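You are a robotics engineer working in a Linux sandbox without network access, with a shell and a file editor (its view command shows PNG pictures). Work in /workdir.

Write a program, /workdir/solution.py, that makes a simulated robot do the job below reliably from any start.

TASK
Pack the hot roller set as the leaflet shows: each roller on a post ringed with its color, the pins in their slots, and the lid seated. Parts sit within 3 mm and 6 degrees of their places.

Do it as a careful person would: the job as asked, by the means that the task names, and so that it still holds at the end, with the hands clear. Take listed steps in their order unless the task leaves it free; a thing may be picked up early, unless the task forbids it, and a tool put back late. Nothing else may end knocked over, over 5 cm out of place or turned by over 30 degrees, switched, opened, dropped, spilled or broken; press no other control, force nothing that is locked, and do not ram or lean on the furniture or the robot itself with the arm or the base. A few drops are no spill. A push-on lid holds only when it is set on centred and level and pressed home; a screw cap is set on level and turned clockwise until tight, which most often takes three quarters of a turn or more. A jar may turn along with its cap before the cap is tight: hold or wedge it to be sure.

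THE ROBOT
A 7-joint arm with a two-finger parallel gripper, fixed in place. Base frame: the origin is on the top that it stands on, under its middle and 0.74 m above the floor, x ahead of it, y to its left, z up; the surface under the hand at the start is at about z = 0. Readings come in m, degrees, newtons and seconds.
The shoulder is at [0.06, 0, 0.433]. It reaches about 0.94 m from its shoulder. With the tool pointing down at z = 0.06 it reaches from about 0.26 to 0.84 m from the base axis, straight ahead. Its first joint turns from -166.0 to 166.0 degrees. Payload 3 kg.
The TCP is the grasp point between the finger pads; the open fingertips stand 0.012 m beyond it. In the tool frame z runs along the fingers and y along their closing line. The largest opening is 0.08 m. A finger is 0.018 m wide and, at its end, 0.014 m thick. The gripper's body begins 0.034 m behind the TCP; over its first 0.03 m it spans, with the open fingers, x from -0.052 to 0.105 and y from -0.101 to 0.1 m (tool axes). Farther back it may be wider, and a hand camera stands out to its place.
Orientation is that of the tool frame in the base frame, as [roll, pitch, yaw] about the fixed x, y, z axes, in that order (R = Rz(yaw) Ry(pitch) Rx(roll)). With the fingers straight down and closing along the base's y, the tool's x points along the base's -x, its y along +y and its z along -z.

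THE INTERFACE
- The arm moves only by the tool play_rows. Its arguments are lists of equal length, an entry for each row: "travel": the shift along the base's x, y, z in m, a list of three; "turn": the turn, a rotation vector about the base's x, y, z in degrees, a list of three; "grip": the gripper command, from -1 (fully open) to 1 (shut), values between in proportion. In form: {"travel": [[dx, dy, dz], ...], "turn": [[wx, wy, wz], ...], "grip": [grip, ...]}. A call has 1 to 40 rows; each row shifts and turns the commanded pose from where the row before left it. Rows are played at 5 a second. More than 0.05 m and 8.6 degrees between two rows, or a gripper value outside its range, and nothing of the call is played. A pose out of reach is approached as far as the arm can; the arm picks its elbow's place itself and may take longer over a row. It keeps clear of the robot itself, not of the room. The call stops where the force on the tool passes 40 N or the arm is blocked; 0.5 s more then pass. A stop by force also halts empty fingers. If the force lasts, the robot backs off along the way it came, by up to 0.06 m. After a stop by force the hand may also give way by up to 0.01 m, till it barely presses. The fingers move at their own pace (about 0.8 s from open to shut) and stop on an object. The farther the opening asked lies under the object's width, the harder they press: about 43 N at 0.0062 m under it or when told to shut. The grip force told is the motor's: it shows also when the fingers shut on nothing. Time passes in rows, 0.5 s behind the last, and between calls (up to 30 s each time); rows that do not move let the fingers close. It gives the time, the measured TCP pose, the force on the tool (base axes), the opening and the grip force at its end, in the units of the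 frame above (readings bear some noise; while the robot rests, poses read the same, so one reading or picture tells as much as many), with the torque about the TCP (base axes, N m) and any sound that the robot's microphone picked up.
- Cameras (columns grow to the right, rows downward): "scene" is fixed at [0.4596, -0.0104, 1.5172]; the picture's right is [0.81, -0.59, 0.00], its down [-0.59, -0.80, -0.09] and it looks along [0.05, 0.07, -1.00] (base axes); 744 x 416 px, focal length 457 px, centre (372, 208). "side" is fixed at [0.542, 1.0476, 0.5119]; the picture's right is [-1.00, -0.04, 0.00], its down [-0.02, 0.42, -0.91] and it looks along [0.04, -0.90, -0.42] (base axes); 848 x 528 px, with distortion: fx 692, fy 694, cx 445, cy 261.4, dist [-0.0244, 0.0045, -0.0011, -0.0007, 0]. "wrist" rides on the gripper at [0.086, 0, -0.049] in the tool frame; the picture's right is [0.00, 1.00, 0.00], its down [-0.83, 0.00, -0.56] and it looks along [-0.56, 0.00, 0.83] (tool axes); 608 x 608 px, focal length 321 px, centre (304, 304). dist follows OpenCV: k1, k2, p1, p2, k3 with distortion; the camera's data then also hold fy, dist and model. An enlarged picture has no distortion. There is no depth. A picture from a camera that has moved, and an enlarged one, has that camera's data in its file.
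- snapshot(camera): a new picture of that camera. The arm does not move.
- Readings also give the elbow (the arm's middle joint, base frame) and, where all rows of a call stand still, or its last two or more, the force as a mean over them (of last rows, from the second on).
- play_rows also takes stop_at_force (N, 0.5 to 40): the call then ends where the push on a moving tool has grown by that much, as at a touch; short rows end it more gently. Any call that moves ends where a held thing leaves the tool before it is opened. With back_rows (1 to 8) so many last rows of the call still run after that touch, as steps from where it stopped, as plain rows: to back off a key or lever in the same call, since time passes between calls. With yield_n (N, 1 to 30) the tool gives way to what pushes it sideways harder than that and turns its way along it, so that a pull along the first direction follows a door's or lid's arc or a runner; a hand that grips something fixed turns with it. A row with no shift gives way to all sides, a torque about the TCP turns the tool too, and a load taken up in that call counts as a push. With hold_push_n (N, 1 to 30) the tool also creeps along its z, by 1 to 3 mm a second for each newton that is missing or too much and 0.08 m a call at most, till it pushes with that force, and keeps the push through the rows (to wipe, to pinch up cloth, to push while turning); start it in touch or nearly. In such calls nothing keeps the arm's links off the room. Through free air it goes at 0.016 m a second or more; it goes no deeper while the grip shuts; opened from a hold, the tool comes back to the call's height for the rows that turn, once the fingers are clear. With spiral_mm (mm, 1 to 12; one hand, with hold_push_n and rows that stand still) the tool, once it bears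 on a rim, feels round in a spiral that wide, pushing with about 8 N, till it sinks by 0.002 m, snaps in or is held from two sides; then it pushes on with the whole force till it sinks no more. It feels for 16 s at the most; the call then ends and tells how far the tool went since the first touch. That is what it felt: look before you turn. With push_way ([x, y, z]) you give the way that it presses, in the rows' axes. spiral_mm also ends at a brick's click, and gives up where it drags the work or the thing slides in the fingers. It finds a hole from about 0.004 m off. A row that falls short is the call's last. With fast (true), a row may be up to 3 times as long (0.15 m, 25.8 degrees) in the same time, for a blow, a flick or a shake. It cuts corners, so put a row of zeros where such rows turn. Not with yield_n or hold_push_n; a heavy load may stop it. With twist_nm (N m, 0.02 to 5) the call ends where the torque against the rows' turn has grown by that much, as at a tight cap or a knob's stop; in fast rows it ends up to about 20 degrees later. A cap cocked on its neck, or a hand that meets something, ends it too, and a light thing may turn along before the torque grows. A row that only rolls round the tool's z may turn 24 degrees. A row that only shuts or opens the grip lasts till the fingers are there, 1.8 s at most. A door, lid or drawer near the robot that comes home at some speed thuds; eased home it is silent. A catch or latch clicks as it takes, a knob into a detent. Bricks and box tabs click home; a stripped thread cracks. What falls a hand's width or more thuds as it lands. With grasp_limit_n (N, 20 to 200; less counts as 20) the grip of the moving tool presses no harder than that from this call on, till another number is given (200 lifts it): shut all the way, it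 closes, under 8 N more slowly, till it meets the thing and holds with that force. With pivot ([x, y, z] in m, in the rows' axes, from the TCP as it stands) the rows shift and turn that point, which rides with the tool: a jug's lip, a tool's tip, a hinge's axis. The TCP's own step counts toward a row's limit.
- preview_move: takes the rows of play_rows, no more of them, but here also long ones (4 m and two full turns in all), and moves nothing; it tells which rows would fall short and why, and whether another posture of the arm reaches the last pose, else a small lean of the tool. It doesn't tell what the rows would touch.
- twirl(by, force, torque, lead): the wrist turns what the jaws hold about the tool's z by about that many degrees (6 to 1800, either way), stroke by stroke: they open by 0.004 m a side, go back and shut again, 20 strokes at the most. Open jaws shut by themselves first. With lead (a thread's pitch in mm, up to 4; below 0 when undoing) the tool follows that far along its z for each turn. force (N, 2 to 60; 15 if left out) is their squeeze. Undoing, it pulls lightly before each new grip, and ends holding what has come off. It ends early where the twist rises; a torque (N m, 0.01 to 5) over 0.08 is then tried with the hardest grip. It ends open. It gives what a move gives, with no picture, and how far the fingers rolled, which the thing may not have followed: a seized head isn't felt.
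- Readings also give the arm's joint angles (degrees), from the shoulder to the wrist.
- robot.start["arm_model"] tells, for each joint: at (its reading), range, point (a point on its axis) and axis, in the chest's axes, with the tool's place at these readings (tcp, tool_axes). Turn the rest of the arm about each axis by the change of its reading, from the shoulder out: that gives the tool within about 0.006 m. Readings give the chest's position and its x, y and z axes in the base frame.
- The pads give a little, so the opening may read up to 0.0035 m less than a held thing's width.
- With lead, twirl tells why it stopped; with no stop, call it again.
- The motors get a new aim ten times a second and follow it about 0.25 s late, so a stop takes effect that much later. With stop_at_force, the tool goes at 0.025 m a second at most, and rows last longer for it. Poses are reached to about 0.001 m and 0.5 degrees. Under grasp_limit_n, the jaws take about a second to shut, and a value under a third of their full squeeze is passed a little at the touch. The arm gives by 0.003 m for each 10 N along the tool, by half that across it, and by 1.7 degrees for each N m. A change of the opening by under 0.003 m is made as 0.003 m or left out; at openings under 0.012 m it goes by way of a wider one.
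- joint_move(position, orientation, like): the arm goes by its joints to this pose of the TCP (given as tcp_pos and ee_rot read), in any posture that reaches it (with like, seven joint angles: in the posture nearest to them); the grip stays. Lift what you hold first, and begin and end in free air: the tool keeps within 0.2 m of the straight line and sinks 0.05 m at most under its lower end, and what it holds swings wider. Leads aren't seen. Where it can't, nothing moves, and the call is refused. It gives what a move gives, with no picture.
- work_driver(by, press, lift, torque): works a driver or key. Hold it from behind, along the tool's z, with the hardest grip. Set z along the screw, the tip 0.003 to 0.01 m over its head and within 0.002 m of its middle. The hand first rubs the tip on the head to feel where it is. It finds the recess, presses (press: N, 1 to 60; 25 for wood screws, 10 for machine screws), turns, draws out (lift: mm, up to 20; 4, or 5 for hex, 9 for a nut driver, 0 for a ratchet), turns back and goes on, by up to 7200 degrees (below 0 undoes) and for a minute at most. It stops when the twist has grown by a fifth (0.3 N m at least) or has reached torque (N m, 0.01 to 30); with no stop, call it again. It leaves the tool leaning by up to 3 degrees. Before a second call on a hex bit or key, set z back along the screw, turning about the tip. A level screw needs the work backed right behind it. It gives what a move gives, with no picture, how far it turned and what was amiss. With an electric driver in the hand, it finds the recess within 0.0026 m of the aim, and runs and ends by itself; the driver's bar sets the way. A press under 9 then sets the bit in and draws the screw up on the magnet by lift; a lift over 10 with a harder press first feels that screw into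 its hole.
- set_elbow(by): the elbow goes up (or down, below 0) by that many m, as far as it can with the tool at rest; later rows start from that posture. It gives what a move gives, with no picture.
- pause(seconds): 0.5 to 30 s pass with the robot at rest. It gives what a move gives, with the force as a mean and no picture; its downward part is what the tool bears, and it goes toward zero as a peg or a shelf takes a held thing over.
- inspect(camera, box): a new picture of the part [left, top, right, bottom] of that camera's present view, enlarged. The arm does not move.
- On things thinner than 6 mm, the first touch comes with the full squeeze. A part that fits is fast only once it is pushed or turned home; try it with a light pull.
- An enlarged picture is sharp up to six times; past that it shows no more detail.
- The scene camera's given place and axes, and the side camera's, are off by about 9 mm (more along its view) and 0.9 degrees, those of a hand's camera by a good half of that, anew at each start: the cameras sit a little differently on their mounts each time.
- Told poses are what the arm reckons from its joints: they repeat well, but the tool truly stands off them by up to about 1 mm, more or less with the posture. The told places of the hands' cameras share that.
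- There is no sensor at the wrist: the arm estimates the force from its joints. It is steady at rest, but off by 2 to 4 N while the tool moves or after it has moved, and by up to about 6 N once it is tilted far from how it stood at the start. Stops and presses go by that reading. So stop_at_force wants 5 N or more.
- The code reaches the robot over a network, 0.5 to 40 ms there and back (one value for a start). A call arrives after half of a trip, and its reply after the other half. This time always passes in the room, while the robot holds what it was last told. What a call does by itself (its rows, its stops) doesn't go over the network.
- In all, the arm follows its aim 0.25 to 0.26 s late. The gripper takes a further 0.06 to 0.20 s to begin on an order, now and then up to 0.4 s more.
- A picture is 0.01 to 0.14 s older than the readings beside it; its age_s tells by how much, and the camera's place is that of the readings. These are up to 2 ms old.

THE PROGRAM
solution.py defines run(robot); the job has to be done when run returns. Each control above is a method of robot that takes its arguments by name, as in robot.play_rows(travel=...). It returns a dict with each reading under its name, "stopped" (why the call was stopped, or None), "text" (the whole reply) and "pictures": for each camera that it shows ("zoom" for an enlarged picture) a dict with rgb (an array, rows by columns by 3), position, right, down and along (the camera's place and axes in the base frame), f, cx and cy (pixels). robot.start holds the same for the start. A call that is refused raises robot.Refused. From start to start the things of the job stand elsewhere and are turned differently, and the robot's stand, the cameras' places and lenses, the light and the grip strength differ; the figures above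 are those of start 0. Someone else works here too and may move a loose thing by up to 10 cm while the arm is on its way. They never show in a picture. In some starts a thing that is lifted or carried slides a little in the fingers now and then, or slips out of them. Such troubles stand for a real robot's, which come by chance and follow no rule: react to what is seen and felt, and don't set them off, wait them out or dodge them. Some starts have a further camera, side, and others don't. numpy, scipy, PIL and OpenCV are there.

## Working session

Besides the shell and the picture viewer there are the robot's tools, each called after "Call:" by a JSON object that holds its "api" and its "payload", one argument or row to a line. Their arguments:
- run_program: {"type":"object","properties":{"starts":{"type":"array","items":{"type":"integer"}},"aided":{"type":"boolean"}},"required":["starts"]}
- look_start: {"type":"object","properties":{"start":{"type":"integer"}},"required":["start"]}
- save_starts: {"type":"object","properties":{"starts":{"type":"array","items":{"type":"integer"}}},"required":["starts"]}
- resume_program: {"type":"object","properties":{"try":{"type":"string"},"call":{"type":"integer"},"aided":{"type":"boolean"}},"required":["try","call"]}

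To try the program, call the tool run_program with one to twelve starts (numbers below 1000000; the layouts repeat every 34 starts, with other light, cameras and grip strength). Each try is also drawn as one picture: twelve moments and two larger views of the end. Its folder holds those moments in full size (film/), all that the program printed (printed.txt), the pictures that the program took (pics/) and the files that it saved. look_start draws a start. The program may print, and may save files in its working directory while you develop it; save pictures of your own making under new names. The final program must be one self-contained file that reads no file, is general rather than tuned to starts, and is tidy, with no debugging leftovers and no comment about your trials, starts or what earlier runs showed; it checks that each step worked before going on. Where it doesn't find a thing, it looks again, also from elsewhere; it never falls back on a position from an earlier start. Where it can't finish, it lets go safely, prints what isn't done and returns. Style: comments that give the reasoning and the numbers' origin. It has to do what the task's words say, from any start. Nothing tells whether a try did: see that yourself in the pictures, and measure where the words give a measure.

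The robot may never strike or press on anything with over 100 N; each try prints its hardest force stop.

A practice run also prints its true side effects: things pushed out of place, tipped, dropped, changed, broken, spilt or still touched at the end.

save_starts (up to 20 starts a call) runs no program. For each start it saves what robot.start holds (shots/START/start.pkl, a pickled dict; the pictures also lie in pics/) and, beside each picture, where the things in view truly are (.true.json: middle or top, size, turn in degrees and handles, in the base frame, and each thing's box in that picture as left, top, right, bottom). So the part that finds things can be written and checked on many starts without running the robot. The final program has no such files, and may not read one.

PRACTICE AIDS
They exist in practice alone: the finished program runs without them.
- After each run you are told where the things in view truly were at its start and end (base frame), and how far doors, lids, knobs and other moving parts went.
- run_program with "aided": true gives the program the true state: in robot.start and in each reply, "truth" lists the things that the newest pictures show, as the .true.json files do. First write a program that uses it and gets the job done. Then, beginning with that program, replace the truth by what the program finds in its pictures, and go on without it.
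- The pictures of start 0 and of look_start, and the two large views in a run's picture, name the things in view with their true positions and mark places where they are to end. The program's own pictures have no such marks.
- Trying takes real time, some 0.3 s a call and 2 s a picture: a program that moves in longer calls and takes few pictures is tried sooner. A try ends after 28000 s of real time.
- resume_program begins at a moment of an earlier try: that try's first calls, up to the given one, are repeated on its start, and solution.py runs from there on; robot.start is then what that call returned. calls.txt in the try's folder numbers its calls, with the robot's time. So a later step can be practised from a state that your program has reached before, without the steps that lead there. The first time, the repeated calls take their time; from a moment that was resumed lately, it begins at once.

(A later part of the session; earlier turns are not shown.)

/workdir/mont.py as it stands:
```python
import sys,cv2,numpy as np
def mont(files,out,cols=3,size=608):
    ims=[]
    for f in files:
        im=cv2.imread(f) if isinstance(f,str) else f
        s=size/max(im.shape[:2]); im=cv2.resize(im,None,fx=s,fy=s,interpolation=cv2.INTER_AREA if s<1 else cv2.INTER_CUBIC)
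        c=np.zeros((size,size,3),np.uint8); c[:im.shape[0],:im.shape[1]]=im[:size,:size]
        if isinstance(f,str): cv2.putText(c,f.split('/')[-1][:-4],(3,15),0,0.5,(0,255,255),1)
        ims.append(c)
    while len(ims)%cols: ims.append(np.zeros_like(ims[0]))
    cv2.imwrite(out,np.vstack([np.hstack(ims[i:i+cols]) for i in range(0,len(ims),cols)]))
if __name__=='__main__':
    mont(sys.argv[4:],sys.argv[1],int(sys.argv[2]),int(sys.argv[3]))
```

```bash
cd /workdir && cat src/e_plan.py
```

```text
# ---------------------------------------------------------------------------------------------
# Choosing grips

@dataclass(eq=False)
class Grasp:
    grip: np.ndarray     # the hand's pose in the part's frame
    width: float
    cost: float          # weighed against millimetres of clearance
    slack: float = 0.008                     # how much wider than the part the fingers come down

    @property
    def approach_gap(self):
        return min(self.width + self.slack, MAX_GAP)

    @property
    def view_gap(self):                      # wide enough to show a pin's neighbours
        return max(self.approach_gap, 0.056)

    @property
    def release_gap(self):                   # under 0.012 the jaws would open wider first
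        return max(self.width + 0.006, 0.0125)


TILTS = (0, 10, -10, 20, -20, 30, -30, 40, -40, 50)      # about the closing line: pads stay flat


def tip_depth(tilt):
    """How far the fingertips' lowest corner lies under the TCP."""
    return 0.012 * np.cos(np.radians(tilt)) + 0.009 * abs(np.sin(np.radians(tilt)))


def top_grasps(kind):
    """Ways to hold a part from its top."""
    found = []
    for tilt in TILTS:
        if kind == 'lid':
            # The fingertips stay 5 mm over the lid's top, across the handle or end to end. A grip
            # off the middle wins a few millimetres of reach.
            x, z = 0.005 * np.sin(np.radians(tilt)), LID[2][1] + 0.005 + tip_depth(tilt)
            holds = [(x + shift, z, 0, 0.016, abs(shift) * 333) for shift in (0, 0.015, -0.015)]
            holds += [(x, z, 90, 0.068, 3), (x + 0.004 * np.sign(tilt), z, 90, 0.068, 6)]
        elif kind == 'pin':
            # Across the head, which sets a leaning pin straight; end to end it would swivel.
            holds = [(0, PIN_HEIGHT + rise, 0, 0.006, 1000 * rise) for rise in (0, 0.003)]
        else:
            holds = [(0, ROLLER_HEIGHT - depth, 0, 2 * ROLLER_RADIUS[kind], cost)
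                     for depth, cost in ((0.012, 0), (0.004, 2))]
        found += [Grasp(pose(yaw=yaw) @ pose((x, 0, z), 0, tilt), width, cost + abs(tilt) / 5)
                  for x, z, yaw, width, cost in holds]
    if kind == 'lid':                        # the lid is wide enough to meet a leaning hand
        top = box_surface(LID, 0.01)
        found = [grasp for grasp in found if Bulk(grasp.width).distance(grasp.grip, top) > 0.0015]
    return found


def side_grasps(kind):
    """Ways to hold a roller or pin that lies on the table, the fingertips 1.5 mm or more above it.

    A hand that leans by 45 degrees toward the part's top can set it upright by leaning as far the
    other way. The other grips serve to lay it down again, better turned or more in the open.
    """
    found = []
    for tilt in (0, 15, -25, 30, 45):
        low = tip_depth(tilt) + 0.0015
        if kind == 'pin':                    # only the fingertips' lowest corner reaches its head
            corner = apply(pose(tilt=tilt), (0.009 * np.sign(tilt), 0, -0.012))[0]
            holds = [(0.054 - side * corner, low, 90 - 90 * side, 0.023) for side in (-1, 1)]
        else:                                # raised by 8 mm, the pads still reach past its axis
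            radius = ROLLER_RADIUS[kind]
            holds = [(spot, max(radius, low), yaw, 2 * radius)
                     for spot in (0.058, 0.05, 0.031, 0.004) for yaw in (0, 180)]
            holds += [(0.031, radius + 0.008, yaw, 2 * radius) for yaw in (0, 180)]
            holds += [(0.031, max(radius + rise, low), yaw, ROLLER_HEIGHT)      # end to end
                      for yaw in (90, -90) for rise in (0, 0.008)]
        found += [Grasp(np.linalg.inv(lying(kind)) @ pose((spot - 0.031, 0, z), yaw, tilt), width,
                        abs(tilt) / 15 + 100 * abs(spot - 0.045) + 600 * (z - low), 0.012)
                  for spot, z, yaw, width in holds]
    return found


def grasps(part):
    return top_grasps(part.kind) + (side_grasps(part.kind)
                                    if part.askew and part.kind != 'lid' else [])


def symmetries(kind):
    return [pose(yaw=yaw) for yaw in range(0, 360, 15 if kind in ROLLER_RADIUS else 180)]


def leanings(frame, angle):
    """A pin's pose, upright and leaning either way in the play of its slot."""
    pivot = pose((0, 0, 0.008))
    return [frame @ pivot @ pose(roll=lean) @ np.linalg.inv(pivot) for lean in (0, angle, -angle)]


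def around(obstacles, frame):
    """Those that the hand or the forearm could meet while the hand is at frame."""
    return obstacles[np.linalg.norm(obstacles[:, :2] - frame[:2, 3], axis=1) < 0.45]


def straddling(hand, part):
    """The hand's pose shifted so that its fingers come down on both sides of a part as it is."""
    return hand @ pose((0, local(hand, middle(part.kind, part.frame))[1], 0))


# ---------------------------------------------------------------------------------------------
# Choosing the next move

# How far a part is into its seat when it is home. Two fifths of that are enough to guide it, so a
# roller or a pin may be let go early where the hand has no room. A pin always is: the fingers then
# stay above its neighbours.
ENGAGEMENT = {'pin': 0.023, **dict.fromkeys(ROLLER_RADIUS, POST_TOP - DECK[2][1])}
DROPS = {kind: np.linspace(0, 0.6 * depth, 5) for kind, depth in ENGAGEMENT.items()}
DROPS.update(pin=DROPS['pin'][-1:], lid=(0,))
# How far the play of a slot lets a pin lean, and the hand with it: in the rack, and in the heater
# while it is less than half-way in. That wins reach and room near the arm's foot.
RACK_PLAY, SEAT_PLAY = 6, 8


@dataclass
class Plan:
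    part: Part
    seat: int                                # None: the part is only moved, for a better grip
    grasp: Grasp
    pick: np.ndarray                         # poses of the hand
    place: np.ndarray
    drop: float
    merit: float

    @property
    def draws_rack(self):
        return self.seat is None and self.part.kind == 'pin' and not self.part.askew


class Planner:
    def __init__(self, world, arm):
        self.world, self.arm = world, arm
        self.table = []                      # (view, where it shows the bare table)
        self.mishaps = []                    # poses of the hand in plans that went wrong
        self.verdicts = {}                   # the robot's answers on poses of the hand
        self.may_draw = True                 # once is all that the rack's 5 cm of leeway allow

    def options(self, frames, kind, grasp, room, drops=(0,)):
        """(merit, hand pose, drop) for each way to hold a part at one of these poses, best first.

        drop is how far above its pose the part has to be let go for the hand to keep clear, and
        room(hand, drop) gives the clearance then. Merit is counted in millimetres of clearance.
        """
        options = []
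        for frame, turn in itertools.product(frames, symmetries(kind)):
            hand = frame @ turn @ grasp.grip
            # The hand comes from above: it leans by 70 degrees at most, and by 35 along its pads.
            if hand[2, 2] < 0.34 or abs(hand[2, 1]) > 0.57 or arm_line(hand) is None:
                continue
            mishaps = sum(apart(hand, old) < 0.015 and turned(hand, old) < 8 for old in self.mishaps)
            price = (5 * mishaps + 2 * (frame is not frames[0]) + 10 * abs(hand[2, 1])
                     + abs(wrist_turn(hand) - 20) / 100)
            for drop in drops:
                clearance = room(hand, drop)
                if clearance > 0.001:
                    options.append((1000 * min(clearance, 0.008) - 300 * (drop - drops[0]) - price,
                                    hand, drop))
                if clearance > 0.006:
                    break
        return sorted(options, key=lambda option: -option[0])

    def picks(self, part, choices, shift=(0, 0, 0)):
        """The options of each grasp for taking a part up, from its place or shifted from there."""
        world, frames, company = self.world, [part.frame], [part]
        if part in world.racked():           # the fingers will be threaded in between the pins
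            frames, company = leanings(world.slot(part), RACK_PLAY), world.racked()
        frames = [pose(shift) @ frame for frame in frames]
        part = Part(part.kind, pose(shift) @ part.frame)
        obstacles = around(world.obstacles(but=company), part.frame)

        def options(grasp):
            high, low = Bulk(grasp.view_gap), Bulk(grasp.approach_gap)

            def room(hand, _):
                stops = [hand, straddling(hand, part)] if len(frames) > 1 else [hand]
                return min([high.clearance(backed_off(hand, HOVER), obstacles)]
                           + [low.clearance(stop, obstacles) for stop in stops])
            return self.options(frames, part.kind, grasp, room)
        return {grasp: options(grasp) for grasp in choices}

    def places(self, part, frames, choices, drops=(0,)):
        """The options of each grasp for putting a part down at one of these poses."""
        world, kind = self.world, part.kind
        # Packed pins are loose in their slots: the fingers only have to miss them while shut.
        pins = [seat for seat in world.filled if SEATS[seat][0] == kind == 'pin']
        loose = np.vstack([np.empty((0, 3))] + [apply(world.seat(i), packed(kind)) for i in pins])
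        firm = around(world.obstacles(but=pins + [part] * part.askew), frames[0])
        # A part on the heater has to pass over its neighbours.
        foot = apply(frames[0], solid(kind))[:, 2].min()
        rise = max(HOVER, CRUISE - foot) if foot > 0.02 else HOVER

        def options(grasp):
            opened, shut = Bulk(grasp.release_gap), Bulk(grasp.width)

            def room(hand, drop):
                if shut.distance(raised(hand, drop), loose) < 0.001:
                    return 0
                return min(opened.clearance(raised(hand, z), firm) for z in (rise, drop))
            return self.options(frames, kind, grasp, room, drops)
        return {grasp: options(grasp) for grasp in choices}

    @staticmethod
    def combine(part, seat, picks, places):
        """Plans that take a part up and put it down with one and the same grip."""
        return [Plan(part, seat, grasp, pick, place, drop, up + down - grasp.cost)
                for grasp in places for up, pick, _ in picks[grasp][:3]
                for down, place, drop in places[grasp][:3]]

    def reaches(self, hand):
        key = hand.round(4).tobytes()
        if key not in self.verdicts:
            high = raised(hand, HOVER)
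            outside = high.copy()
            outside[:3, 3] = cartesian(0.45, polar(hand[:3, 3])[1], 0.25)
            self.verdicts[key] = self.arm.can_follow(
                leg(self.arm.hand, outside) + leg(outside, high) + leg(high, hand))
        return self.verdicts[key]

    def best(self, plans):
        """The best plan that the robot's own preview passes, or None."""
        for plan in sorted(plans, key=lambda plan: -plan.merit)[:60]:
            if self.reaches(plan.pick) and self.reaches(raised(plan.place, plan.drop)):
                return plan
        return None

    def free_spots(self, part):
        """Bare places at an easy radius where a part can be set down, the nearest first."""
        obstacles = self.world.obstacles(but=[part])
        obstacles = obstacles[obstacles[:, 2] < 0.15]
        # A lying part needs room for a leaning hand as well.
        size = LID[0][1] if part.kind == 'lid' else 0.07 if part.askew else 0.02
        spots = [pose(cartesian(radius, bearing, 0)) for bearing in range(-90, 91, 6)
                 for radius in np.arange(0.4 if part.askew else 0.32, 0.66, 0.04)]
        for spot in sorted(spots, key=lambda spot: apart(spot, part.frame)):
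            if np.linalg.norm(obstacles[:, :2] - spot[:2, 3], axis=1).min() > size + 0.035:
                ring = apply(spot, circle(size + 0.03, 0))
                seen = np.max([view.sample(image * view.clear, ring) for view, image in self.table], 0)
                if seen.mean() > 0.9 and apart(spot, part.frame) > 0.05:
                    yield spot

    def regrip(self, part, picks):
        """A plan to set a part down where the hand can take it better: upright, if that can be."""
        kind = part.kind
        picks = {grasp: options for grasp, options in picks.items() if options}
        spots = list(itertools.islice(self.free_spots(part), 0, 24, 3)) if picks else []
        frames = [spot @ pose(yaw=angles(part.frame)[0]) for spot in spots if kind != 'pin']
        # The hand will lean toward a lying part's top, which it can't do away from the arm's base.
        frames += [spot @ pose(yaw=polar(spot[:3, 3])[1] + turn) @ lying(kind)
                   for spot in spots for turn in (160, 90) if part.askew and kind != 'lid']
        plans = (self.best(self.combine(part, None, picks, self.places(part, [frame], picks)))
                 for frame in frames)
        return next(filter(None, plans), None)

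    def draw(self, hemmed):
        """A plan to slide the rack by 3 cm, by one of its pins, so that another one gets room."""
        world, choices = self.world, top_grasps('pin')
        if world.rack is None or not self.may_draw:
            return None
        pins = world.racked()
        others = world.obstacles(but=pins + ['rack'])

        def merit(shift):                    # of the pin that is then worst off
            ends = [hemmed, max(pins, key=lambda pin: apart(pin.frame, hemmed.frame))]
            return min(max((options[0][0] - grasp.cost for grasp, options
                            in self.picks(pin, choices, shift).items() if options), default=-99)
                       for pin in ends)

        shifts = [shift for shift in circle(0.03, 0, 12)
                  if box_distance(RACK, local(pose(shift) @ world.rack, others)).min() > 0.008]
        for shift in itertools.takewhile(np.any, sorted([np.zeros(3)] + shifts, key=merit,
                                                        reverse=True)):
            # Held near its middle, the rack turns least.
            plan = self.best([
                Plan(pin, None, grasp, pick, pose(shift) @ pick, 0,
                     room - grasp.cost - 50 * apart(pin.frame, world.rack))
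                for pin in pins for grasp, options in self.picks(pin, choices).items()
                for room, pick, _ in options
                if Bulk(grasp.approach_gap).clearance(pose(shift) @ pick, others) > 0.004])
            if plan is not None:
                return plan
        return None

    def choose_among(self, parts):
        """Room only shrinks as the heater fills, so the part or seat with the least goes first."""
        world, kind, askew, choices = self.world, parts[0].kind, parts[0].askew, grasps(parts[0])
        picks = {part: self.picks(part, choices) for part in parts}
        usable = [grasp for grasp in choices if any(picks[part][grasp] for part in parts)]
        places = {seat: self.places(parts[0], leanings(world.seat(seat), SEAT_PLAY) if kind == 'pin'
                                    else [world.seat(seat)], usable, DROPS[kind])
                  for seat in world.open_seats(kind)}
        plans = [plan for part in parts for seat in places
                 for plan in self.combine(part, seat, picks[part], places[seat])]
        groups = [(part, [plan for plan in plans if plan.part is part]) for part in parts]
        groups += [(None, [plan for plan in plans if plan.seat == seat]) for seat in places]
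        for part, group in sorted(groups, key=lambda entry: max(
                (plan.merit for plan in entry[1]), default=-np.inf)):
            plan = self.best(group)
            if part is not None and (askew or kind != 'pin'):
                plan = plan or self.regrip(part, picks[part])
            elif part is not None and (plan is None or plan.merit < 0):
                plan = self.draw(part) or plan
            if plan is not None:
                return plan
        return None

    def choose(self, kind):
        """The next move with a part of this kind, or None; those that are askew come first."""
        upright = [part for part in self.world.parts(kind) if not part.askew]
        batches = [[part] for part in self.world.parts(kind) if part.askew] + [upright]
        return next(filter(None, (self.choose_among(batch) for batch in batches if batch)), None)
```

```bash
cd /workdir && cat src/f_job.py
```

```text
# ---------------------------------------------------------------------------------------------
# The job

# Radius and first bearing of the rounds of pictures; each shows the table from other places.
SWEEPS = ((0.31, 90), (0.36, 105), (0.42, 90))
# Shifts along and across the pads with which a part is lowered in turn, until it goes in. Posts
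# and slots take a part from 2.5 mm off.
FEELING = ((0, 0), (0.002, 0), (-0.002, 0), (0, 0.002), (0, -0.002), (0.004, 0), (-0.004, 0))
PATIENCE = 16            # steps in a row that may pass without another part packed


def name(kind):
    return f'{kind} roller' if kind in ROLLER_RADIUS else kind


class Job:
    def __init__(self, robot):
        self.robot, self.arm, self.camera, self.world = robot, Arm(robot), Camera(), World()
        self.planner = Planner(self.world, self.arm)
        self.sweeps = itertools.cycle(SWEEPS)
        self.surveyed = False
        self.kind = None                     # the leaflet's step in hand
        self.carried = None                  # the plan, while its part is in the fingers
        self.doubt = None                    # a place that has to be looked at before going on

    # -- moving and looking

    @property
    def held(self):
        return None if self.carried is None else np.linalg.inv(self.carried.grasp.grip)

    @property
    def bulk(self):
        return Bulk(self.arm.gap, self.kind, self.held)

    def route(self, goal):
        ways = routes(self.arm.hand, goal, self.bulk, self.world.obstacles())
        return next((path for path in itertools.islice(ways, 8) if self.arm.can_follow(path)), None)

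    def travel(self, goal, path=None):
        path = path or self.route(goal)
        if path is None:
            raise Setback('there is no free way for the arm')
        stopped = self.arm.follow(path)
        self.check_hold(stopped)
        self.arm.wary |= bool(stopped)
        if stopped or np.linalg.norm(self.arm.hand[:3, 3] - goal[:3, 3]) > 0.005:
            raise Setback('the arm did not arrive')
        self.arm.raise_elbow()

    def go_over(self, point, height, turn=None, past=0.025):
        """Takes the camera above a point, as near to this height and wrist turn as there is room.

        The camera looks down just behind the TCP, which therefore goes a little past the point.
        """
        turn = wrist_turn(self.arm.hand) if turn is None else turn
        radius, bearing = polar(point)
        bulk, obstacles = self.bulk, self.world.obstacles()
        changes = itertools.product(range(-90, 181, 30), (0, 0.06, 0.12),
                                    (0, -0.08, -0.16, 0.05, 0.1, 0.15), (0, 25))
        for option, rise, outward, tilt in sorted(changes, key=lambda change: np.abs(
                np.subtract(change, (turn, 0, 0, 0)) / (30, 0.06, 0.06, 12)).sum()):
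            hand = pose(cartesian(radius + outward, bearing, height + rise), bearing + option, tilt)
            hand = hand @ pose((past, 0, 0))
            # The camera sees from straight down the hand to the fingertips, 50 degrees further on.
            ahead, aside, below = (local(hand, point) - CAMERA) * (1, 1, -1)
            if (0 < ahead < 1.1 * below and abs(aside) < 0.6 * below
                    and bulk.clearance(hand, obstacles) > 0.02):
                path = self.route(hand)
                if path is not None:
                    return self.travel(hand, path)
        raise Setback('there is no place to look from')

    def picture(self):
        load = None if self.carried is None else apply(self.held, body(self.kind))
        picture = self.robot.snapshot(camera='wrist')['pictures']['wrist']
        return View(self.camera, picture, self.arm.hand, self.arm.gap, load)

    def look(self):
        view = self.picture()
        self.world.update(view)
        return view

    def sweep(self):
        """Pictures all round, from above the leaflet's top; each shows what the last one hid."""
        radius, end = next(self.sweeps)
        bearings = range(-end, end + 1, 30)
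        for bearing in bearings[::-1] if polar(self.arm.hand[:3, 3])[1] > 0 else bearings:
            self.travel(pose(cartesian(radius, bearing, 0.38), bearing, 8))
            if self.arm.gap < MAX_GAP - 0.005:
                self.arm.set_gap(MAX_GAP)
            yield self.picture()

    # -- getting to know the table

    def survey(self):
        world = self.world
        self.arm.move(self.bulk.lifted(self.arm.hand, LEAFLET_HEIGHT + 0.1))
        views = list(self.sweep())
        self.camera.mount = np.zeros(6)
        self.camera.balance(views)
        for view in views:
            view.develop()
        world.heater = find_heater(views, world.filled)
        world.leaflet = None if world.heater is None else find_leaflet(views, world.heater)
        if world.leaflet is None:
            raise Setback('the heater or the leaflet is not to be seen')
        self.calibrate()
        for view in views:
            view.develop()
        better = find_leaflet(views, world.heater)
        world.leaflet = world.leaflet if better is None else better
        for view in views:
            world.update(view)
        self.planner.table = list(zip(views, table_likeness(views, world.heater)))
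        self.surveyed = True
        for kind in KINDS:                   # a part that wasn't seen might be run into
            if world.missing(kind) > 0:
                self.seek(kind, None)

    def calibrate(self):
        """A mount that is off makes the heater seem to move as the hand turns round it."""
        world, views = self.world, []
        for turn, along, height in ((-90, 0.05, 0.24), (0, -0.05, 0.2),
                                    (90, 0.05, 0.2), (180, -0.05, 0.24)):
            self.go_over(apply(world.heater, (along, 0, 0)), height, turn)
            views.append(self.picture())
        world.heater, share = fit(views, heater_shape(world.filled), world.heater, ON_TABLE,
                                  reaches=(14, 10, 7, 5, 3, 2, 2), calibrate=True)
        if share < 0.75:
            raise Setback('the pictures of the heater do not agree')

    def find_heater_again(self):
        world = self.world
        for turn in (0, 90, -90):
            self.go_over(world.heater[:3, 3], 0.36, turn)
            view = self.picture()
            if world.measure_heater([view]):
                return
            guess = find_heater([view], world.filled)
            if guess is not None and world.measure_heater([view], guess):
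                return
        raise Setback('the heater is not where it was')

    def search(self, near):
        """Pictures of ever more of the table: round a place, if one is given, then all over."""
        for height, turn in ((0.2, None), (0.28, 120), (0.28, 0)) if near is not None else ():
            self.go_over(near, height, turn)
            yield self.picture()
        yield from self.sweep()

    def seek(self, kind, near):
        """Looks for a part until one is found, or none is missing."""
        world, examined = self.world, []
        wanted = max(world.missing(kind) - 1, 0)
        for view in self.search(near):
            world.update(view)
            for hint in world.hints(view, kind)[:2]:
                if (world.missing(kind) > wanted
                        and sum(np.linalg.norm(hint - old) < 0.04 for old in examined) < 2):
                    examined.append(hint)
                    with contextlib.suppress(Setback):
                        self.examine(kind, hint)
            if world.missing(kind) <= wanted:
                return
        raise Setback(f'a {name(kind)} is not to be seen')

    def examine(self, kind, point):
        """Measures a part in any attitude, in slanting views from four sides."""
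        world, missing, views = self.world, self.world.missing(kind), []
        turns = (-90, 0, 90, 180)
        for turn in turns if wrist_turn(self.arm.hand) < 45 else turns[::-1]:
            self.go_over(point, 0.3 if kind == 'lid' else 0.2, turn, past=-0.05)
            views.append(self.look())
            if world.missing(kind) < missing:                # it simply stands there
                return
        if apart(pose(point), world.heater) < 0.25:          # the part may have struck it
            world.measure_heater(views)
        frame = locate(views, [world.evidence(view, kind) for view in views], kind, point)
        if frame is not None:
            world.adopt(kind, frame)

    def verify(self, seats):
        """Looks, from here and then from other sides, until each seat is seen to hold its part."""
        world, views = self.world, []
        for turn in (None, 0, 90, 180):
            point = np.mean([world.seat(seat)[:3, 3] for seat in seats], axis=0)
            if turn is not None:             # a slanting view shows a part that sits too high
                self.go_over(point, 0.3 if len(SEATS) - 1 in seats else 0.22, turn, past=-0.05)
            views.append(self.look())
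            world.measure_heater(views[-2:])
            seats = [seat for seat in seats if not world.is_seated(views, seat)]
            if not seats:
                return
        world.filled -= set(seats)
        self.doubt = point
        raise Setback(f'a {name(SEATS[seats[0]][0])} is not seated')

    # -- one part

    def mistrust(self, part):
        """Has a part's place looked at again; one that is askew has to be measured anew."""
        self.doubt = middle(part.kind, part.frame)
        if part.askew and part in self.world.loose:
            self.world.loose.remove(part)

    def approach(self, plan):
        """Brings the open hand over the part and measures it anew; False if the plan is void."""
        world, old = self.world, plan.part
        self.arm.set_gap(plan.grasp.view_gap)
        stood = world.slot(old) if old in world.racked() else old.frame
        self.travel(backed_off(plan.pick, HOVER))
        view = self.look()
        if old.askew:                        # it has just been measured, and from four sides
            return old in world.loose
        seen = [part for part in world.parts(old.kind) if part.seen_in is view]
        part = min(seen, key=lambda part: apart(part.frame, old.frame), default=None)
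        if old in world.loose:
            world.loose.remove(old)
        if part is None or apart(part.frame, old.frame) > 0.01:
            self.planner.mishaps.append(plan.pick)           # it may show better from elsewhere
            if world.missing(old.kind) > 0:
                self.mistrust(old)
            return False
        racked = world.racked()
        stands = world.slot(part) if part in racked else part.frame
        stands = min((stands @ turn for turn in symmetries(part.kind)),
                     key=lambda frame: turned(frame, stood))
        pick = stands @ np.linalg.inv(stood) @ plan.pick
        room = Bulk(plan.grasp.approach_gap).clearance(pick, world.obstacles(
            but=racked if part in racked else [part]))
        if turned(stands, stood) > 8 or room < 0:
            return False
        if plan.draws_rack:
            plan.place = pose((plan.place - plan.pick)[:3, 3]) @ pick
        plan.part, plan.pick = part, pick
        return True

    def lower_round(self, plan):
        """Takes the open fingers down round the part; False if they come to bear on something."""
        arm, bulk, obstacles = self.arm, Bulk(plan.grasp.approach_gap), self.world.obstacles()
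        # Two pins that lean together leave just a finger's thickness between them.
        entry = max((straddling(plan.pick, plan.part) @ pose((0, y, 0))
                     for y in sorted(np.linspace(-0.0035, 0.0035, 15), key=abs)),
                    key=lambda hand: round(bulk.distance(hand, obstacles), 4))
        height = HOVER - 0.01
        for y in (0, 0.0015, -0.0015):
            goal = entry @ pose((0, y, 0))
            arm.move(backed_off(goal, height))
            arm.move(goal, TOUCH)
            height = arm.hand[2, 3] - goal[2, 3]
            if height < 0.003:
                if apart(goal, plan.pick) > 0.001:
                    arm.move(plan.pick, TOUCH)
                return True
            height += 0.008
            arm.move(backed_off(goal, height))
        return False

    def grip(self, plan):
        arm, part = self.arm, plan.part
        arm.set_gap(plan.grasp.approach_gap)
        if self.lower_round(plan):
            arm.set_gap(0)
            if abs(arm.gap - plan.grasp.width) < 0.004:      # the pads give by up to 0.0035
                return
            arm.set_gap(max(arm.gap + 0.006, plan.grasp.approach_gap))
        arm.move(backed_off(arm.hand, plan.pick[2, 3] + HOVER - arm.hand[2, 3]), TOUCH)
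        self.mistrust(part)
        raise Setback(f'the fingers did not get hold of the {name(part.kind)}')

    def check_hold(self, stopped=None):
        """Makes sure that the carried part, if any, is still between the fingers."""
        if self.carried is None:
            return
        if stopped:                          # the fingers may not have closed on nothing yet
            self.arm.set_gap(0)
        if self.arm.gap < 0.002:
            self.carried, self.doubt = None, self.arm.hand[:3, 3]
            self.arm.wait(3)                 # for it to come to rest
            raise Setback(f'the {name(self.kind)} slipped out of the fingers')

    def draw_rack(self, plan):
        """Slides the rack along by the pin that is in the fingers."""
        arm, world = self.arm, self.world
        self.planner.may_draw = False
        # Off the slot's floor the pin doesn't press the rack onto the table. The 30 rows start
        # and end softly, or the other pins would be shaken against each other.
        start, way = raised(plan.pick, 0.004), (plan.place - plan.pick)[:3, 3]
        arm.move(start)
        arm.follow([pose(way * np.sin(phase) ** 2) @ start for phase in np.linspace(0, np.pi / 2, 30)],
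                   2 * TOUCH)
        arm.move(raised(arm.hand, -0.003))
        shift = pose(np.append((arm.hand - plan.pick)[:2, 3], 0))
        world.rack = shift @ world.rack
        for pin in world.racked():
            pin.frame, pin.distance = shift @ pin.frame, np.inf
        arm.set_gap(plan.grasp.release_gap)
        arm.move(backed_off(arm.hand, HOVER))
        self.doubt = world.rack[:3, 3]

    def lift(self, plan):
        self.world.loose.remove(plan.part)
        self.carried = plan
        # Slowly at first, so that the part slides off whatever it touches.
        self.check_hold(self.arm.move(raised(plan.pick, 0.03), TOUCH))
        self.check_hold(self.arm.move(raised(plan.pick, HOVER)))

    def aim(self, plan):
        """Looks at the part's place from straight above it; gives the hand's goal."""
        world, goal = self.world, plan.place
        if plan.seat is None:
            self.travel(self.bulk.lifted(goal, HOVER))
            self.look()
            if self.bulk.distance(goal, world.obstacles()) < 0:
                raise Setback('the place is not free')
            return goal
        over_heater = np.linalg.inv(world.heater) @ goal
        self.travel(self.bulk.lifted(goal, CRUISE))
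        if not world.measure_heater([self.picture()]):
            self.find_heater_again()
        goal = plan.place = world.heater @ over_heater
        if apart(goal, self.arm.hand) > 0.01 or turned(goal, self.arm.hand) > 8:
            self.travel(self.bulk.lifted(goal, CRUISE))
            world.measure_heater([self.picture()])
            goal = plan.place = world.heater @ over_heater
        if Bulk(plan.grasp.width).clearance(raised(goal, plan.drop), world.obstacles()) < -0.002:
            raise Setback('there is no room for the hand at the seat')
        return goal

    def put(self, plan):
        """Lowers the part under a force limit; where it meets an edge, tries again close by."""
        arm, kind = self.arm, self.kind
        # It may have slid down in the fingers by 5 mm. A touch higher up than this is a miss.
        limit = 0.012
        if plan.seat is not None and kind != 'lid':
            limit = ENGAGEMENT[kind] - (0.005 if kind == 'pin' else 0.016)
        for x, y in FEELING:
            goal = self.aim(plan)
            goal = pose(apply(pose(yaw=angles(goal)[0]), (x, y, 0))) @ goal
            self.check_hold(arm.move(raised(goal, arm.hand[2, 3] - goal[2, 3] - 0.005)))
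            # The arm gives by 3 mm under 10 N, which presses the lid home.
            press = 0.003 if kind == 'lid' else 0.001
            self.check_hold(arm.move(raised(goal, plan.drop - press), TOUCH))
            if arm.hand[2, 3] - goal[2, 3] < limit:
                return self.let_go()
            self.check_hold(arm.move(raised(arm.hand, 0.02)))
        raise Setback(f'the {name(kind)} does not go into its place')

    def let_go(self):
        plan, self.carried = self.carried, None
        self.arm.set_gap(plan.grasp.release_gap)
        self.doubt = middle(self.kind, self.arm.hand @ np.linalg.inv(plan.grasp.grip))
        self.arm.move(backed_off(self.arm.hand, HOVER + 0.01))

    def put_back(self):
        """Sets the carried part down where it came from or, failing that, where the hand is."""
        arm, pick = self.arm, self.carried.pick
        with contextlib.suppress(Setback):
            self.travel(raised(pick, HOVER))
        if self.carried is not None:
            arm.move(raised(arm.hand, pick[2, 3] - arm.hand[2, 3]), TOUCH)
            self.let_go()

    def handle(self, plan):
        if not self.approach(plan):
            return
        self.grip(plan)
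        if plan.draws_rack:
            return self.draw_rack(plan)
        self.lift(plan)
        self.put(plan)
        if plan.seat is not None:
            self.world.filled.add(plan.seat)
            self.doubt, self.arm.wary, self.planner.mishaps = None, False, []
            self.verify([plan.seat])

    # -- the whole of it

    def begin(self, kind):
        """What is due before a step of the leaflet."""
        world = self.world
        if kind == 'pin' and world.parts(kind):              # seen from afar, they can't be parted
            self.doubt = np.mean([pin.frame[:3, 3] for pin in world.parts(kind)], axis=0)
        if kind == 'lid':                                    # nothing can be mended under it
            self.go_over(world.heater[:3, 3], 0.22, past=-0.05)
            self.verify(sorted(world.filled))
        self.kind = kind

    def step(self):
        """Does the next thing that the state of the table calls for."""
        world = self.world
        if not self.surveyed:
            return self.survey()
        if self.carried is not None:
            return self.put_back()
        kind = next(filter(world.open_seats, KINDS))
        if kind != self.kind:
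            self.begin(kind)
        if self.doubt is not None or not world.parts(kind):
            near, self.doubt = self.doubt, None
            return self.seek(kind, near)
        plan = self.planner.choose(kind)
        if plan is None:
            self.mistrust(max(world.parts(kind), key=lambda part: (part.askew, part.distance)))
            raise Setback(f'no grip leaves room for the {name(kind)}')
        try:
            self.handle(plan)
        except Setback:
            self.planner.mishaps += [plan.pick, plan.place]
            raise

    def pack(self):
        most = idle = 0
        while len(self.world.filled) < len(SEATS) and idle < PATIENCE:
            try:
                self.step()
            except (Setback, self.robot.Refused) as trouble:
                print(f'Setback: {trouble}.')
            idle = 0 if len(self.world.filled) > most else idle + 1
            most = max(most, len(self.world.filled))

    def wind_up(self):
        """Leaves the hand empty and clear of everything, and says how far the job got."""
        with contextlib.suppress(Setback, self.robot.Refused):
            if self.carried is not None:
                self.put_back()
            self.arm.move(self.bulk.lifted(self.arm.hand, CRUISE + HOVER), TOUCH)
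        left = [f'{len(self.world.open_seats(kind))} x {name(kind)}'
                for kind in filter(self.world.open_seats, KINDS)]
        print(f'Not done; still to be packed: {", ".join(left)}.' if left
              else 'Done: all rollers and pins are packed and the lid is seated.')


def run(robot):
    job = Job(robot)
    try:
        job.pack()
    finally:
        job.wind_up()
```

```bash
cd /workdir && cat src/c_world.py && cat dbg.py && cat rep.py && cat ld.py
```

```text
# ---------------------------------------------------------------------------------------------
# What is known about the table

@dataclass(eq=False)
class Part:
    kind: str
    frame: np.ndarray
    distance: float = 0.0                    # from the camera, when it was measured
    seen_in: View = None
    askew: bool = False                      # fallen over, or resting on something else


def solid(kind):
    """Points all over a part, for keeping clear of it."""
    if kind == 'lid':
        return np.vstack([box_surface(LID, 0.012), box_surface(LID_HANDLE, 0.006)])
    if kind == 'pin':                        # a finger slides past the head's rounded edges
        head = np.array(PIN_HEAD) + [(0, 0), (0.001, -0.001), (0, 0)]
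        return np.vstack([box_surface(head, 0.006), lattice(PIN_LEGS, [0], [0, 0.015, 0.03])])
    return np.vstack([circle(ROLLER_RADIUS[kind] * share, ROLLER_HEIGHT * level)
                      for share, level in ((1, 1), (0.5, 1), (1, 0.75), (1, 0.5), (1, 0.25), (1, 0))])


def packed(kind):
    """Points all over the room that a part may take up in its seat."""
    leans = (-PIN_LEAN, PIN_LEAN) if kind == 'pin' else (0,)
    return np.vstack([solid(kind) + (0, lean, 0) for lean in leans])


def post(kind):
    return np.vstack([circle(POST_TIP_RADIUS[kind] + 0.003, z, 8)
                      for z in np.linspace(0, POST_TOP - DECK[2][1], 4)])


HEATER_SOLID = np.vstack([box_surface(box, 0.012) for box in (HEATER_BASE, DECK, PIN_BLOCK)]
                         + [post(kind) + at for kind, at in SEATS if kind in ROLLER_RADIUS])
LEAFLET_SOLID = leaflet_points(np.linspace(-0.5, 0.5, 36) * LEAFLET_WIDTH,
                               np.linspace(0, LEAFLET_HEIGHT, 24))
# The plate and the arm's foot, a column of about 0.09 m radius.
ROBOT_SOLID = np.vstack([box_surface(PLATE, 0.012)] + [circle(0.09, z, 40) + (SHOULDER[0], 0, 0)
                                                       for z in np.arange(0.1, 0.5, 0.015)])


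def is_home(kind, frame, seat):
    """Within the task's 3 mm and 6 degrees. A lid caught on the deck's edge is 1.4 degrees off."""
    off = local(seat, apply(frame, (0, 0, 0.031))) - (0, 0, 0.031)
    lean = np.degrees(np.arccos(min(frame[2, 2], 1)))
    yaw = 0 if kind in ROLLER_RADIUS else (angles(frame)[0] - angles(seat)[0] + 90) % 180 - 90
    return (np.linalg.norm(off) < 0.003 and abs(off[2]) < 0.002 and abs(yaw) < 6
            and lean < (0.9 if kind == 'lid' else 6))


class World:
    def __init__(self):
        self.heater = self.leaflet = self.rack = None
        self.loose = []                      # parts that are still to be packed
        self.filled = set()                  # indices into SEATS

    def seat(self, index):
        return self.heater @ pose(SEATS[index][1])

    def open_seats(self, kind):
        return [i for i, (k, _) in enumerate(SEATS) if k == kind and i not in self.filled]

    def parts(self, kind):
        return [part for part in self.loose if part.kind == kind]

    def racked(self):
        return [pin for pin in self.parts('pin') if not pin.askew]

    def missing(self, kind):
        return len(self.open_seats(kind)) - len(self.parts(kind))

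    def obstacles(self, but=()):
        """Points all over what is known, but for some parts, some seats' contents or 'rack'."""
        things = [(self.heater, HEATER_SOLID), (self.leaflet, LEAFLET_SOLID),
                  (None if 'rack' in but else self.rack, box_surface(RACK, 0.01))]
        things += [(self.seat(i), packed(SEATS[i][0])) for i in self.filled if i not in but]
        things += [(part.frame, solid(part.kind)) for part in self.loose if part not in but]
        return np.vstack([ROBOT_SOLID] + [apply(frame, points) for frame, points in things
                                          if frame is not None])

    def measure_heater(self, views, guess=None):
        """Fits the heater anew; False if its edges aren't there. A real shift needs more proof."""
        frame, share = fit(views, heater_shape(self.filled), self.heater if guess is None else guess,
                           ON_TABLE, reaches=(6, 3, 2))
        agrees = share > np.interp(apart(frame, self.heater), (0.001, 0.003), (0.4, 0.7))
        if agrees:
            self.heater = frame
        return agrees

    def is_seated(self, views, index):
        """Whether the newest view shows a seat's part home; the lid's height takes two views."""
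        kind, seat = SEATS[index][0], self.seat(index)
        if kind in ROLLER_RADIUS:
            return any(np.linalg.norm(dot[:2] - seat[:2, 3]) < 0.003
                       for dot in find_dots(views[-1], kind, seat[2, 3] + ROLLER_HEIGHT))
        if kind == 'lid':
            frame, share = fit(views, part_shape(kind), seat, ANYHOW)
            return len(views) > 1 and share > 0.5 and is_home(kind, frame, seat)
        frame, share = fit(views[-1:], part_shape(kind), seat, ON_TABLE)
        return share > 0.5 and (np.abs(local(seat, frame[:3, 3])[:2]) < (0.003, 0.003 + PIN_LEAN)).all()

    def behind_leaflet(self, view, points):
        """Which points the leaflet hides; paint seen there belongs to its drawings."""
        eye, spots = local(self.leaflet, view.frame()[:3, 3]), local(self.leaflet, points)
        before, behind = (p[..., :1] - p[..., 2:] * LEAFLET_LEAN for p in (eye, spots))
        crossing = eye + (spots - eye) * before / (before - behind + 1e-9)
        return (((before * behind)[..., 0] < 0) & (np.abs(crossing[..., 1]) < LEAFLET_WIDTH / 2)
                & (crossing[..., 2] < LEAFLET_HEIGHT))

    def could_stand_at(self, view, kind, point):
        """Whether paint seen at this point may be that of a part standing on the table."""
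        others = [apply(self.seat(i), packed(kind)) for i in self.filled if SEATS[i][0] == kind]
        others += [apply(part.frame, body(kind)) for part in self.parts(kind) if part.askew]
        return (polar(point)[0] < 0.95 and view.shows(point[None])[0]
                and not self.behind_leaflet(view, point)
                and (np.abs(local(self.heater, point)[:2]) > np.array(HEATER_BASE)[:2, 1]).any()
                and not any(view.sample(view.hull_mask(other), point[None])[0] for other in others))

    def standing_parts(self, view, kind):
        """The poses of the standing parts of one kind that a picture shows."""
        if kind in ROLLER_RADIUS:
            frames = [pose((dot[0], dot[1], 0)) for dot in find_dots(view, kind, ROLLER_HEIGHT)
                      if self.could_stand_at(view, kind, dot)]
            # A roller on its side shows a dot as well, but no body below that.
            return [frame for frame in frames if painted_share(view, kind, frame) > 0.6]
        height = middle(kind, standing(kind))[2]
        patches = [(mask, view.on_plane(pixel, height)) for mask, pixel in blobs(view.paint(kind))]
        frames = [match_blob(view, mask, point, kind) for mask, point in patches
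                  if self.could_stand_at(view, kind, point)]
        frames = [frame for frame in frames if frame is not None]
        if kind == 'lid':
            return frames
        # A pin that lies flat can look like one that stands, but only the rack holds pins up.
        return [frame for frame in frames if self.in_rack(frame)
                or sum(apart(frame, other) < 0.07 for other in frames) > 1]

    def slot(self, pin):
        """The pose that a pin in the rack would have if it didn't lean."""
        if self.rack is not None:
            slots = local(pin.frame, apply(self.rack, lattice([0], RACK_SLOTS, [PIN_IN_RACK])))
            nearest = slots[np.linalg.norm(slots, axis=1).argmin()]
            if np.linalg.norm(nearest) < PIN_LEAN + 0.002:
                return pin.frame @ pose((0, nearest[1], 0))
        return pin.frame

    def in_rack(self, frame):
        """Whether a pin stands where the rack or another standing pin was last seen."""
        return any(apart(frame, pin.frame) < 0.015 for pin in self.racked()) or (
            self.rack is not None and box_distance(RACK, local(self.rack, frame[None, :3, 3])) < 0)

    def update(self, view):
        """Notes the parts that a picture shows, and forgets those whose place it shows empty."""
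        for kind in filter(self.open_seats, KINDS):
            for frame in self.standing_parts(view, kind):
                self.note(Part(kind, frame, np.linalg.norm(view.frame()[:3, 3] - frame[:3, 3]), view))
        # Seen at a slant, a part may only be hidden behind another.
        self.loose = [part for part in self.loose if part.askew
                      or view.slant(part.frame[:3, 3]) > 45
                      or not view.shows(apply(part.frame, body(part.kind))).all()
                      or painted_share(view, part.kind, part.frame) > 0.1]
        spots = np.array([pin.frame[:2, 3] for pin in self.racked()])
        if len(spots) == 5 and cdist(spots, spots).max() < 0.14:    # the rack is under its pins
            row = np.linalg.svd(spots - spots.mean(0))[2][0]
            self.rack = pose(np.append(spots.mean(0), 0), np.degrees(np.arctan2(-row[0], row[1])))

    def note(self, new):
        # Two things can't stand nearer together than this; for pins it is half the rack's pitch.
        same = {'pin': 0.015, 'lid': 0.14}.get(new.kind, 0.025)
        for old in self.parts(new.kind):
            distance = np.linalg.norm(middle(old.kind, old.frame) - middle(new.kind, new.frame))
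            if distance < same:
                self.loose.remove(old)
                # The closer look was better, unless the two differ by more than a far one is off.
                if old.distance < new.distance > 0.3 and distance < 0.01 * new.distance:
                    new.frame, new.distance, new.askew = old.frame, old.distance, old.askew
        self.loose.append(new)

    def evidence(self, view, kind):
        """1 on paint that nothing known accounts for, -1 off the paint, 0 where neither is sure."""
        things = [(part.kind, apply(part.frame, body(part.kind))) for part in self.loose]
        for index, (other, _) in enumerate(SEATS[:-1]):
            if index in self.filled:
                things.append((other, apply(self.seat(index), packed(other))))
            elif other in ROLLER_RADIUS:     # the shiny post mirrors its ring
                things += [(other, apply(self.seat(index), points))
                           for points in (post(other), circle(ROLLER_RADIUS[other], 0))]
        paint = cv2.morphologyEx(view.paint(kind), cv2.MORPH_OPEN, np.ones((3, 3), np.uint8))
        image = (2 * paint - 1) * view.clear
        for other, points in things:
            if local(view.frame(), points)[:, 2].min() > 0.02:
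                hull = cv2.dilate(view.hull_mask(points), np.ones((7, 7), np.uint8)) > 0
                image[hull & ((image < 0) | (other in (kind, 'lid')))] = 0
        ground = view.on_plane(np.dstack(np.indices(image.shape)[::-1]), 0)
        image[self.behind_leaflet(view, ground) & (image > 0)] = 0
        return image

    def hints(self, view, kind):
        """Places where a picture shows enough unexplained paint for a part, the likeliest first."""
        hints = []
        for mask, pixel in blobs(self.evidence(view, kind) > 0):
            point = view.on_plane(pixel, 0.04)
            scale = local(view.frame(), point)[2] / view.focal
            # Edge-on, a pin's head shows 100 mm2, and the other parts at least 500 mm2.
            size = mask.sum() * scale ** 2 / (100e-6 if kind == 'pin' else 500e-6)
            if polar(point)[0] < 0.95 and 0.4 < size < 15:
                hints.append((size, point))
        return [point for _, point in sorted(hints, key=lambda hint: -hint[0])]

    def adopt(self, kind, frame):
        """Takes in a part that was measured in any attitude: it may be home, standing or askew."""
        for index in self.open_seats(kind):
            if is_home(kind, frame, self.seat(index)):
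                self.filled.add(index)
                return
        # On the bare table its height and lean are known better than they can be measured.
        centre, axis = middle(kind, frame), frame[:3, 2]
        stances = [(standing(kind), angles(frame)[0])]
        stances += [(lying(kind), np.degrees(np.arctan2(axis[1], axis[0])))] * (kind != 'lid')
        for stance, yaw in stances:
            rest = pose(yaw=yaw) @ stance
            rest[:2, 3] += (centre - middle(kind, rest))[:2]
            leeway = {'lid': 1.5, 'pin': 15}.get(kind, 6)
            if (abs(middle(kind, rest)[2] - centre[2]) < 0.003
                    and rest[:3, 2] @ axis > np.cos(np.radians(leeway))):
                return self.note(Part(kind, rest, askew=stance[2, 2] < 0.5))
        self.note(Part(kind, frame, askew=True))




# ---- dev only
import time as _time, builtins as _bi
_T = {'truth': [], 'n': 0, 'pic': 0, 'job': None}
def _near(kind, p):
    c = [t for t in _T['truth'] if kind in t['name']]
    return min(c, key=lambda t: np.linalg.norm(np.array(t['centre']) - p), default=None)
def _err(kind, frame):
    c = apply(frame, (0, 0, {'lid': .0505, 'heater': .046}.get(kind, .031))); t = _near(kind, c)
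    if t is None: return ''
    e = (c - t['centre']) * 1000
    y = '' if kind in ROLLER_RADIUS else ' yaw%.1f' % ((angles(frame)[0] - t['yaw'] + 90) % 180 - 90)
    return 'ERR(%.1f %.1f %.1f%s tilt %s)' % (*e, y, t['tilt'])
def log(s):
    _OUT.write('[%d p%d t%.0f] %s\n' % (_T['n'], _T['pic'], _T['job'].arm.reading['time_s'], s)); _OUT.flush()
def _wrap(cls, meth, after):
    f = getattr(cls, meth) if isinstance(cls, type) else cls[meth]
    def g(*a, **k):
        r = f(*a, **k); after(r, *a, **k); return r
    if isinstance(cls, type): setattr(cls, meth, g)
    else: cls[meth] = g
def _plan(p, pl, kind):
    if p is None: return log('plan NONE ' + ' '.join(str(np.round(x.frame[:2, 3], 3)) for x in pl.world.parts(kind)))
    log('plan %s%s m%.1f z%.3f %s w%.3f s%.4f pick r%.2f %s place r%.2f %s drop %.3f seat %s' % (p.part.kind, '*' * int(p.part.askew), p.merit, p.grasp.grip[2, 3], np.round(angles(p.grasp.grip)[:2]), p.grasp.width, p.grasp.slack, polar(p.pick[:3, 3])[0], np.round([wrist_turn(p.pick), angles(p.pick)[1]]), polar(p.place[:3, 3])[0], np.round([wrist_turn(p.place), angles(p.place)[1]]), p.drop, p.seat))
_wrap(Planner, 'choose', _plan)
_wrap(Job, 'approach', lambda r, j, p: log('approach %s %s' % (r, _err(p.part.kind, p.part.frame))))
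_wrap(Job, 'grip', lambda r, j, p: log('grip gap %.4f' % j.arm.gap))
_wrap(Job, 'calibrate', lambda r, j: log('calibrate share %.2f mount %s %s %s' % (_T['share'], np.round(j.camera.mount[:3] * 1000, 1), np.round(np.degrees(j.camera.mount[3:]), 2), _err('heater', j.world.heater))))
def _fit(r, views, shape, frame, *a, **k): _T['share'] = r[1]; _T['fit'] = r[0]; _T['moved'] = 1000 * apart(r[0], frame)
_wrap(globals(), 'fit', _fit)
_wrap(World, 'measure_heater', lambda r, w, *a: log('heater %s share %.2f moved %.1f %s' % (r, _T['share'], _T['moved'], _err('heater', _T['fit']))))
def _seated(r, w, views, i):
    k = SEATS[i][0]
    if k in ROLLER_RADIUS: return r or log('seated %d False' % i)
    log('seated %d %s share %.2f off %s %s' % (i, r, _T['share'], np.round(1000 * local(w.seat(i), _T['fit'][:3, 3]), 1), np.round(angles(np.linalg.inv(w.seat(i)) @ _T['fit']), 1)))
_wrap(World, 'is_seated', _seated)
_wrap(globals(), 'locate', lambda r, v, e, kind, near: log('locate %s near %s share %.2f -> %s' % (kind, np.round(near, 3), _T['share'], None if r is None else '%s axis %s %s' % (np.round(middle(kind, r), 3), np.round(r[:3, 2], 2), _err(kind, r)))))
_wrap(World, 'adopt', lambda r, w, kind, f: log('adopt ' + ' '.join('%s%s %s' % (np.round(middle(kind, p.frame), 3), '*' * int(p.askew), np.round(p.frame[:3, 2], 2)) for p in w.parts(kind)[-1:]) + ' filled %d' % len(w.filled)))
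_seek = Job.seek
def _sk(self, kind, near):
    log('seek %s missing %d near %s' % (kind, self.world.missing(kind), None if near is None else np.round(near, 3))); return _seek(self, kind, near)
Job.seek = _sk
def _aim(r, j, p): _T['goal'] = r
_wrap(Job, 'aim', _aim)
def _mv(r, arm, goal, guarded=False):
    d = 1000 * np.linalg.norm(arm.hand[:3, 3] - goal[:3, 3])
    if d > 2 or r: log('move short %.1f guarded %s F %s %s' % (d, guarded, arm.reading['wrist_force'], 'STOP' if r else arm.reading['text'][:600].replace('\n', ' | ') if d > 5 else ''))
_wrap(Arm, 'move', _mv)
class _Spy:
    def __init__(s, r): s._r = r
    def __getattr__(s, k):
        f = getattr(s._r, k)
        if k in ('start', 'Refused'): return f
        def g(**kw):
            _T['n'] += 1
            o = f(**kw)
            if k == 'snapshot': _T['pic'] += 1; _T['truth'] = o.get('truth') or []
            if isinstance(_T['truth'], dict): _T['truth'] = _T['truth'].get('things', [])
            if k == 'preview_move':
                if 'would fall short' in o: _OUT.write('   preview: %s\n' % str(o['would fall short'])[:150])
            elif (o.get('stopped') and 'as was asked' not in o['stopped']) or 'sound' in o['text']:
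                _OUT.write('   [%d] %s stopped=%s %s\n' % (_T['n'], k, str(o.get('stopped'))[:70], [l for l in o['text'].split('\n') if 'sound' in l]))
            return o
        return g
_CTX = []
def _pic(v, self):
    w = self.world
    _CTX.append(dict(hand=v.hand, gap=v.gap, mount=self.camera.mount.copy(), white=self.camera.white, held=self.held, kind=self.kind, heater=w.heater, leaflet=w.leaflet, rack=w.rack, filled=set(w.filled), loose=[(p.kind, p.frame, p.askew) for p in w.loose], truth=_T['truth'], call=_T['n'], load=v.load))
    if self.held is not None:
        t = _near(self.kind, apply(v.hand @ self.held, (0, 0, .031)))
        if t:
            e = local(v.hand, t['centre']) - apply(self.held, (0, 0, .0505 if self.kind == 'lid' else .031))
            _OUT.write('   true in hand %s tilt %s gap %.4f\n' % (np.round(e * 1000, 1), t['tilt'], v.gap))
_wrap(Job, 'picture', _pic)
_wrap(Job, '__init__', lambda r, j, robot: _T.update(job=j))
_run = run
def print(*a):
    log('PRINT ' + ' '.join(str(x) for x in a)); _bi.print(*[str(x)[:90] for x in a])
def run(robot):
    global _OUT
    _OUT = open('log.txt', 'w'); t0 = _time.process_time()
    try: _run(_Spy(robot))
    except Exception:
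        import traceback; _OUT.write(traceback.format_exc()); raise
    finally: _OUT.write('cpu %.0f sim %.0f\n' % (_time.process_time() - t0, _T['job'].arm.reading['time_s'])); _OUT.close(); import pickle; pickle.dump(_CTX, open('ctx.pkl', 'wb'))
import sys,glob,re,os
N=int(os.environ.get("N",14)); W=int(os.environ.get("W",135))
for d in sorted(glob.glob(f'runs/{sys.argv[1]}_start{sys.argv[2] if sys.argv[2:] else "*"}'),key=lambda d:int(d.split('start')[1])):
    L=open(d+'/log.txt').read().split('\n'); plan=''; npre=0; nshow=0; out=[]
    for l in L:
        show=False; num=lambda pat:[float(x) for x in re.search(pat,l).group(1).split()]
        if ' plan ' in l:
            plan=l
            if 'NONE' in l or '*' in l or 'seat None' in l: show=True; plan=''
        elif 'preview:' in l: npre+=1
        elif 'true in hand' in l:
            e=num(r'\[(.*?)\]'); show=max(abs(e[0]),abs(e[1]))>2.6 or abs(e[2])>6 or num(r'tilt (\S+)')[0]>3
        elif ' calibrate ' in l: show=num(r'share (\S+)')[0]<.85
        elif '] heater ' in l: show='False' in l or num(r'moved (\S+)')[0]>3
        elif ' approach ' in l: show=False
        elif '] grip ' in l: show=False
        elif '] move short' in l: show=num(r'short (\S+)')[0]>7
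        elif '] seated ' in l: show='False' in l and not 'seated 14' in l
        elif '] seek' in l: show='missing 0' not in l
        elif l.startswith('cpu') or 'PRINT Done' in l: pass
        else: show=bool(l.strip())
        if show:
            if plan and nshow<N: out.append('   '+re.sub(r'\[\d+ p\d+ t\d+\] plan ','',plan)[:W]); plan=''
            nshow+=1
            if nshow<=N or "Not done" in l or 'Error' in l: out.append(l[:W])
    print('==',d,'DONE' if any('PRINT Done' in l for l in L) else 'FAIL','previews failed',npre,L[-2]); print('\n'.join(out)) if out else None
import glob,pickle,numpy as np,cv2
from geo import load
import solution as S
from mont import mont
class Run:
    def __init__(s,d):
        s.d=d if d.startswith('runs') else 'runs/'+d; s.fs=sorted(glob.glob(s.d+'/pics/*_wrist.png'),key=lambda f:int(f.split('/')[-1].split('_')[0]))[1:]; s.ctx=pickle.load(open(s.d+'/ctx.pkl','rb'))
    def view(s,p,last=False):
        c=s.ctx[p-1]; cam=S.Camera(); k=s.ctx[-1] if last else c; cam.mount=k['mount']; cam.white=k['white']
        return S.View(cam,load(s.fs[p-1]),c['hand'],c['gap'],c['load']),c
    def world(s,p):
        c=s.ctx[p-1]; w=S.World(); w.heater=c['heater']; w.leaflet=c['leaflet']; w.rack=c['rack']; w.filled=set(c['filled']); w.loose=[S.Part(x[0],x[1],askew=len(x)>2 and x[2]) for x in c["loose"]]; return w
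def draw(v,pts=None,box=None,scale=2,col=(0,255,0),im=None):
    box=box or (0,0,608,608)
    if im is None: im=cv2.resize(v.raw[box[1]:box[3],box[0]:box[2],::-1],None,fx=scale,fy=scale,interpolation=cv2.INTER_CUBIC)
    if pts is not None:
        for p in (pts if pts.shape[1]==2 else v.project(pts)):
            if abs(p).max()<5000: cv2.circle(im,(int((p[0]+.5-box[0])*scale*8),int((p[1]+.5-box[1])*scale*8)),8,col,-1,cv2.LINE_AA,3)
    return im
```

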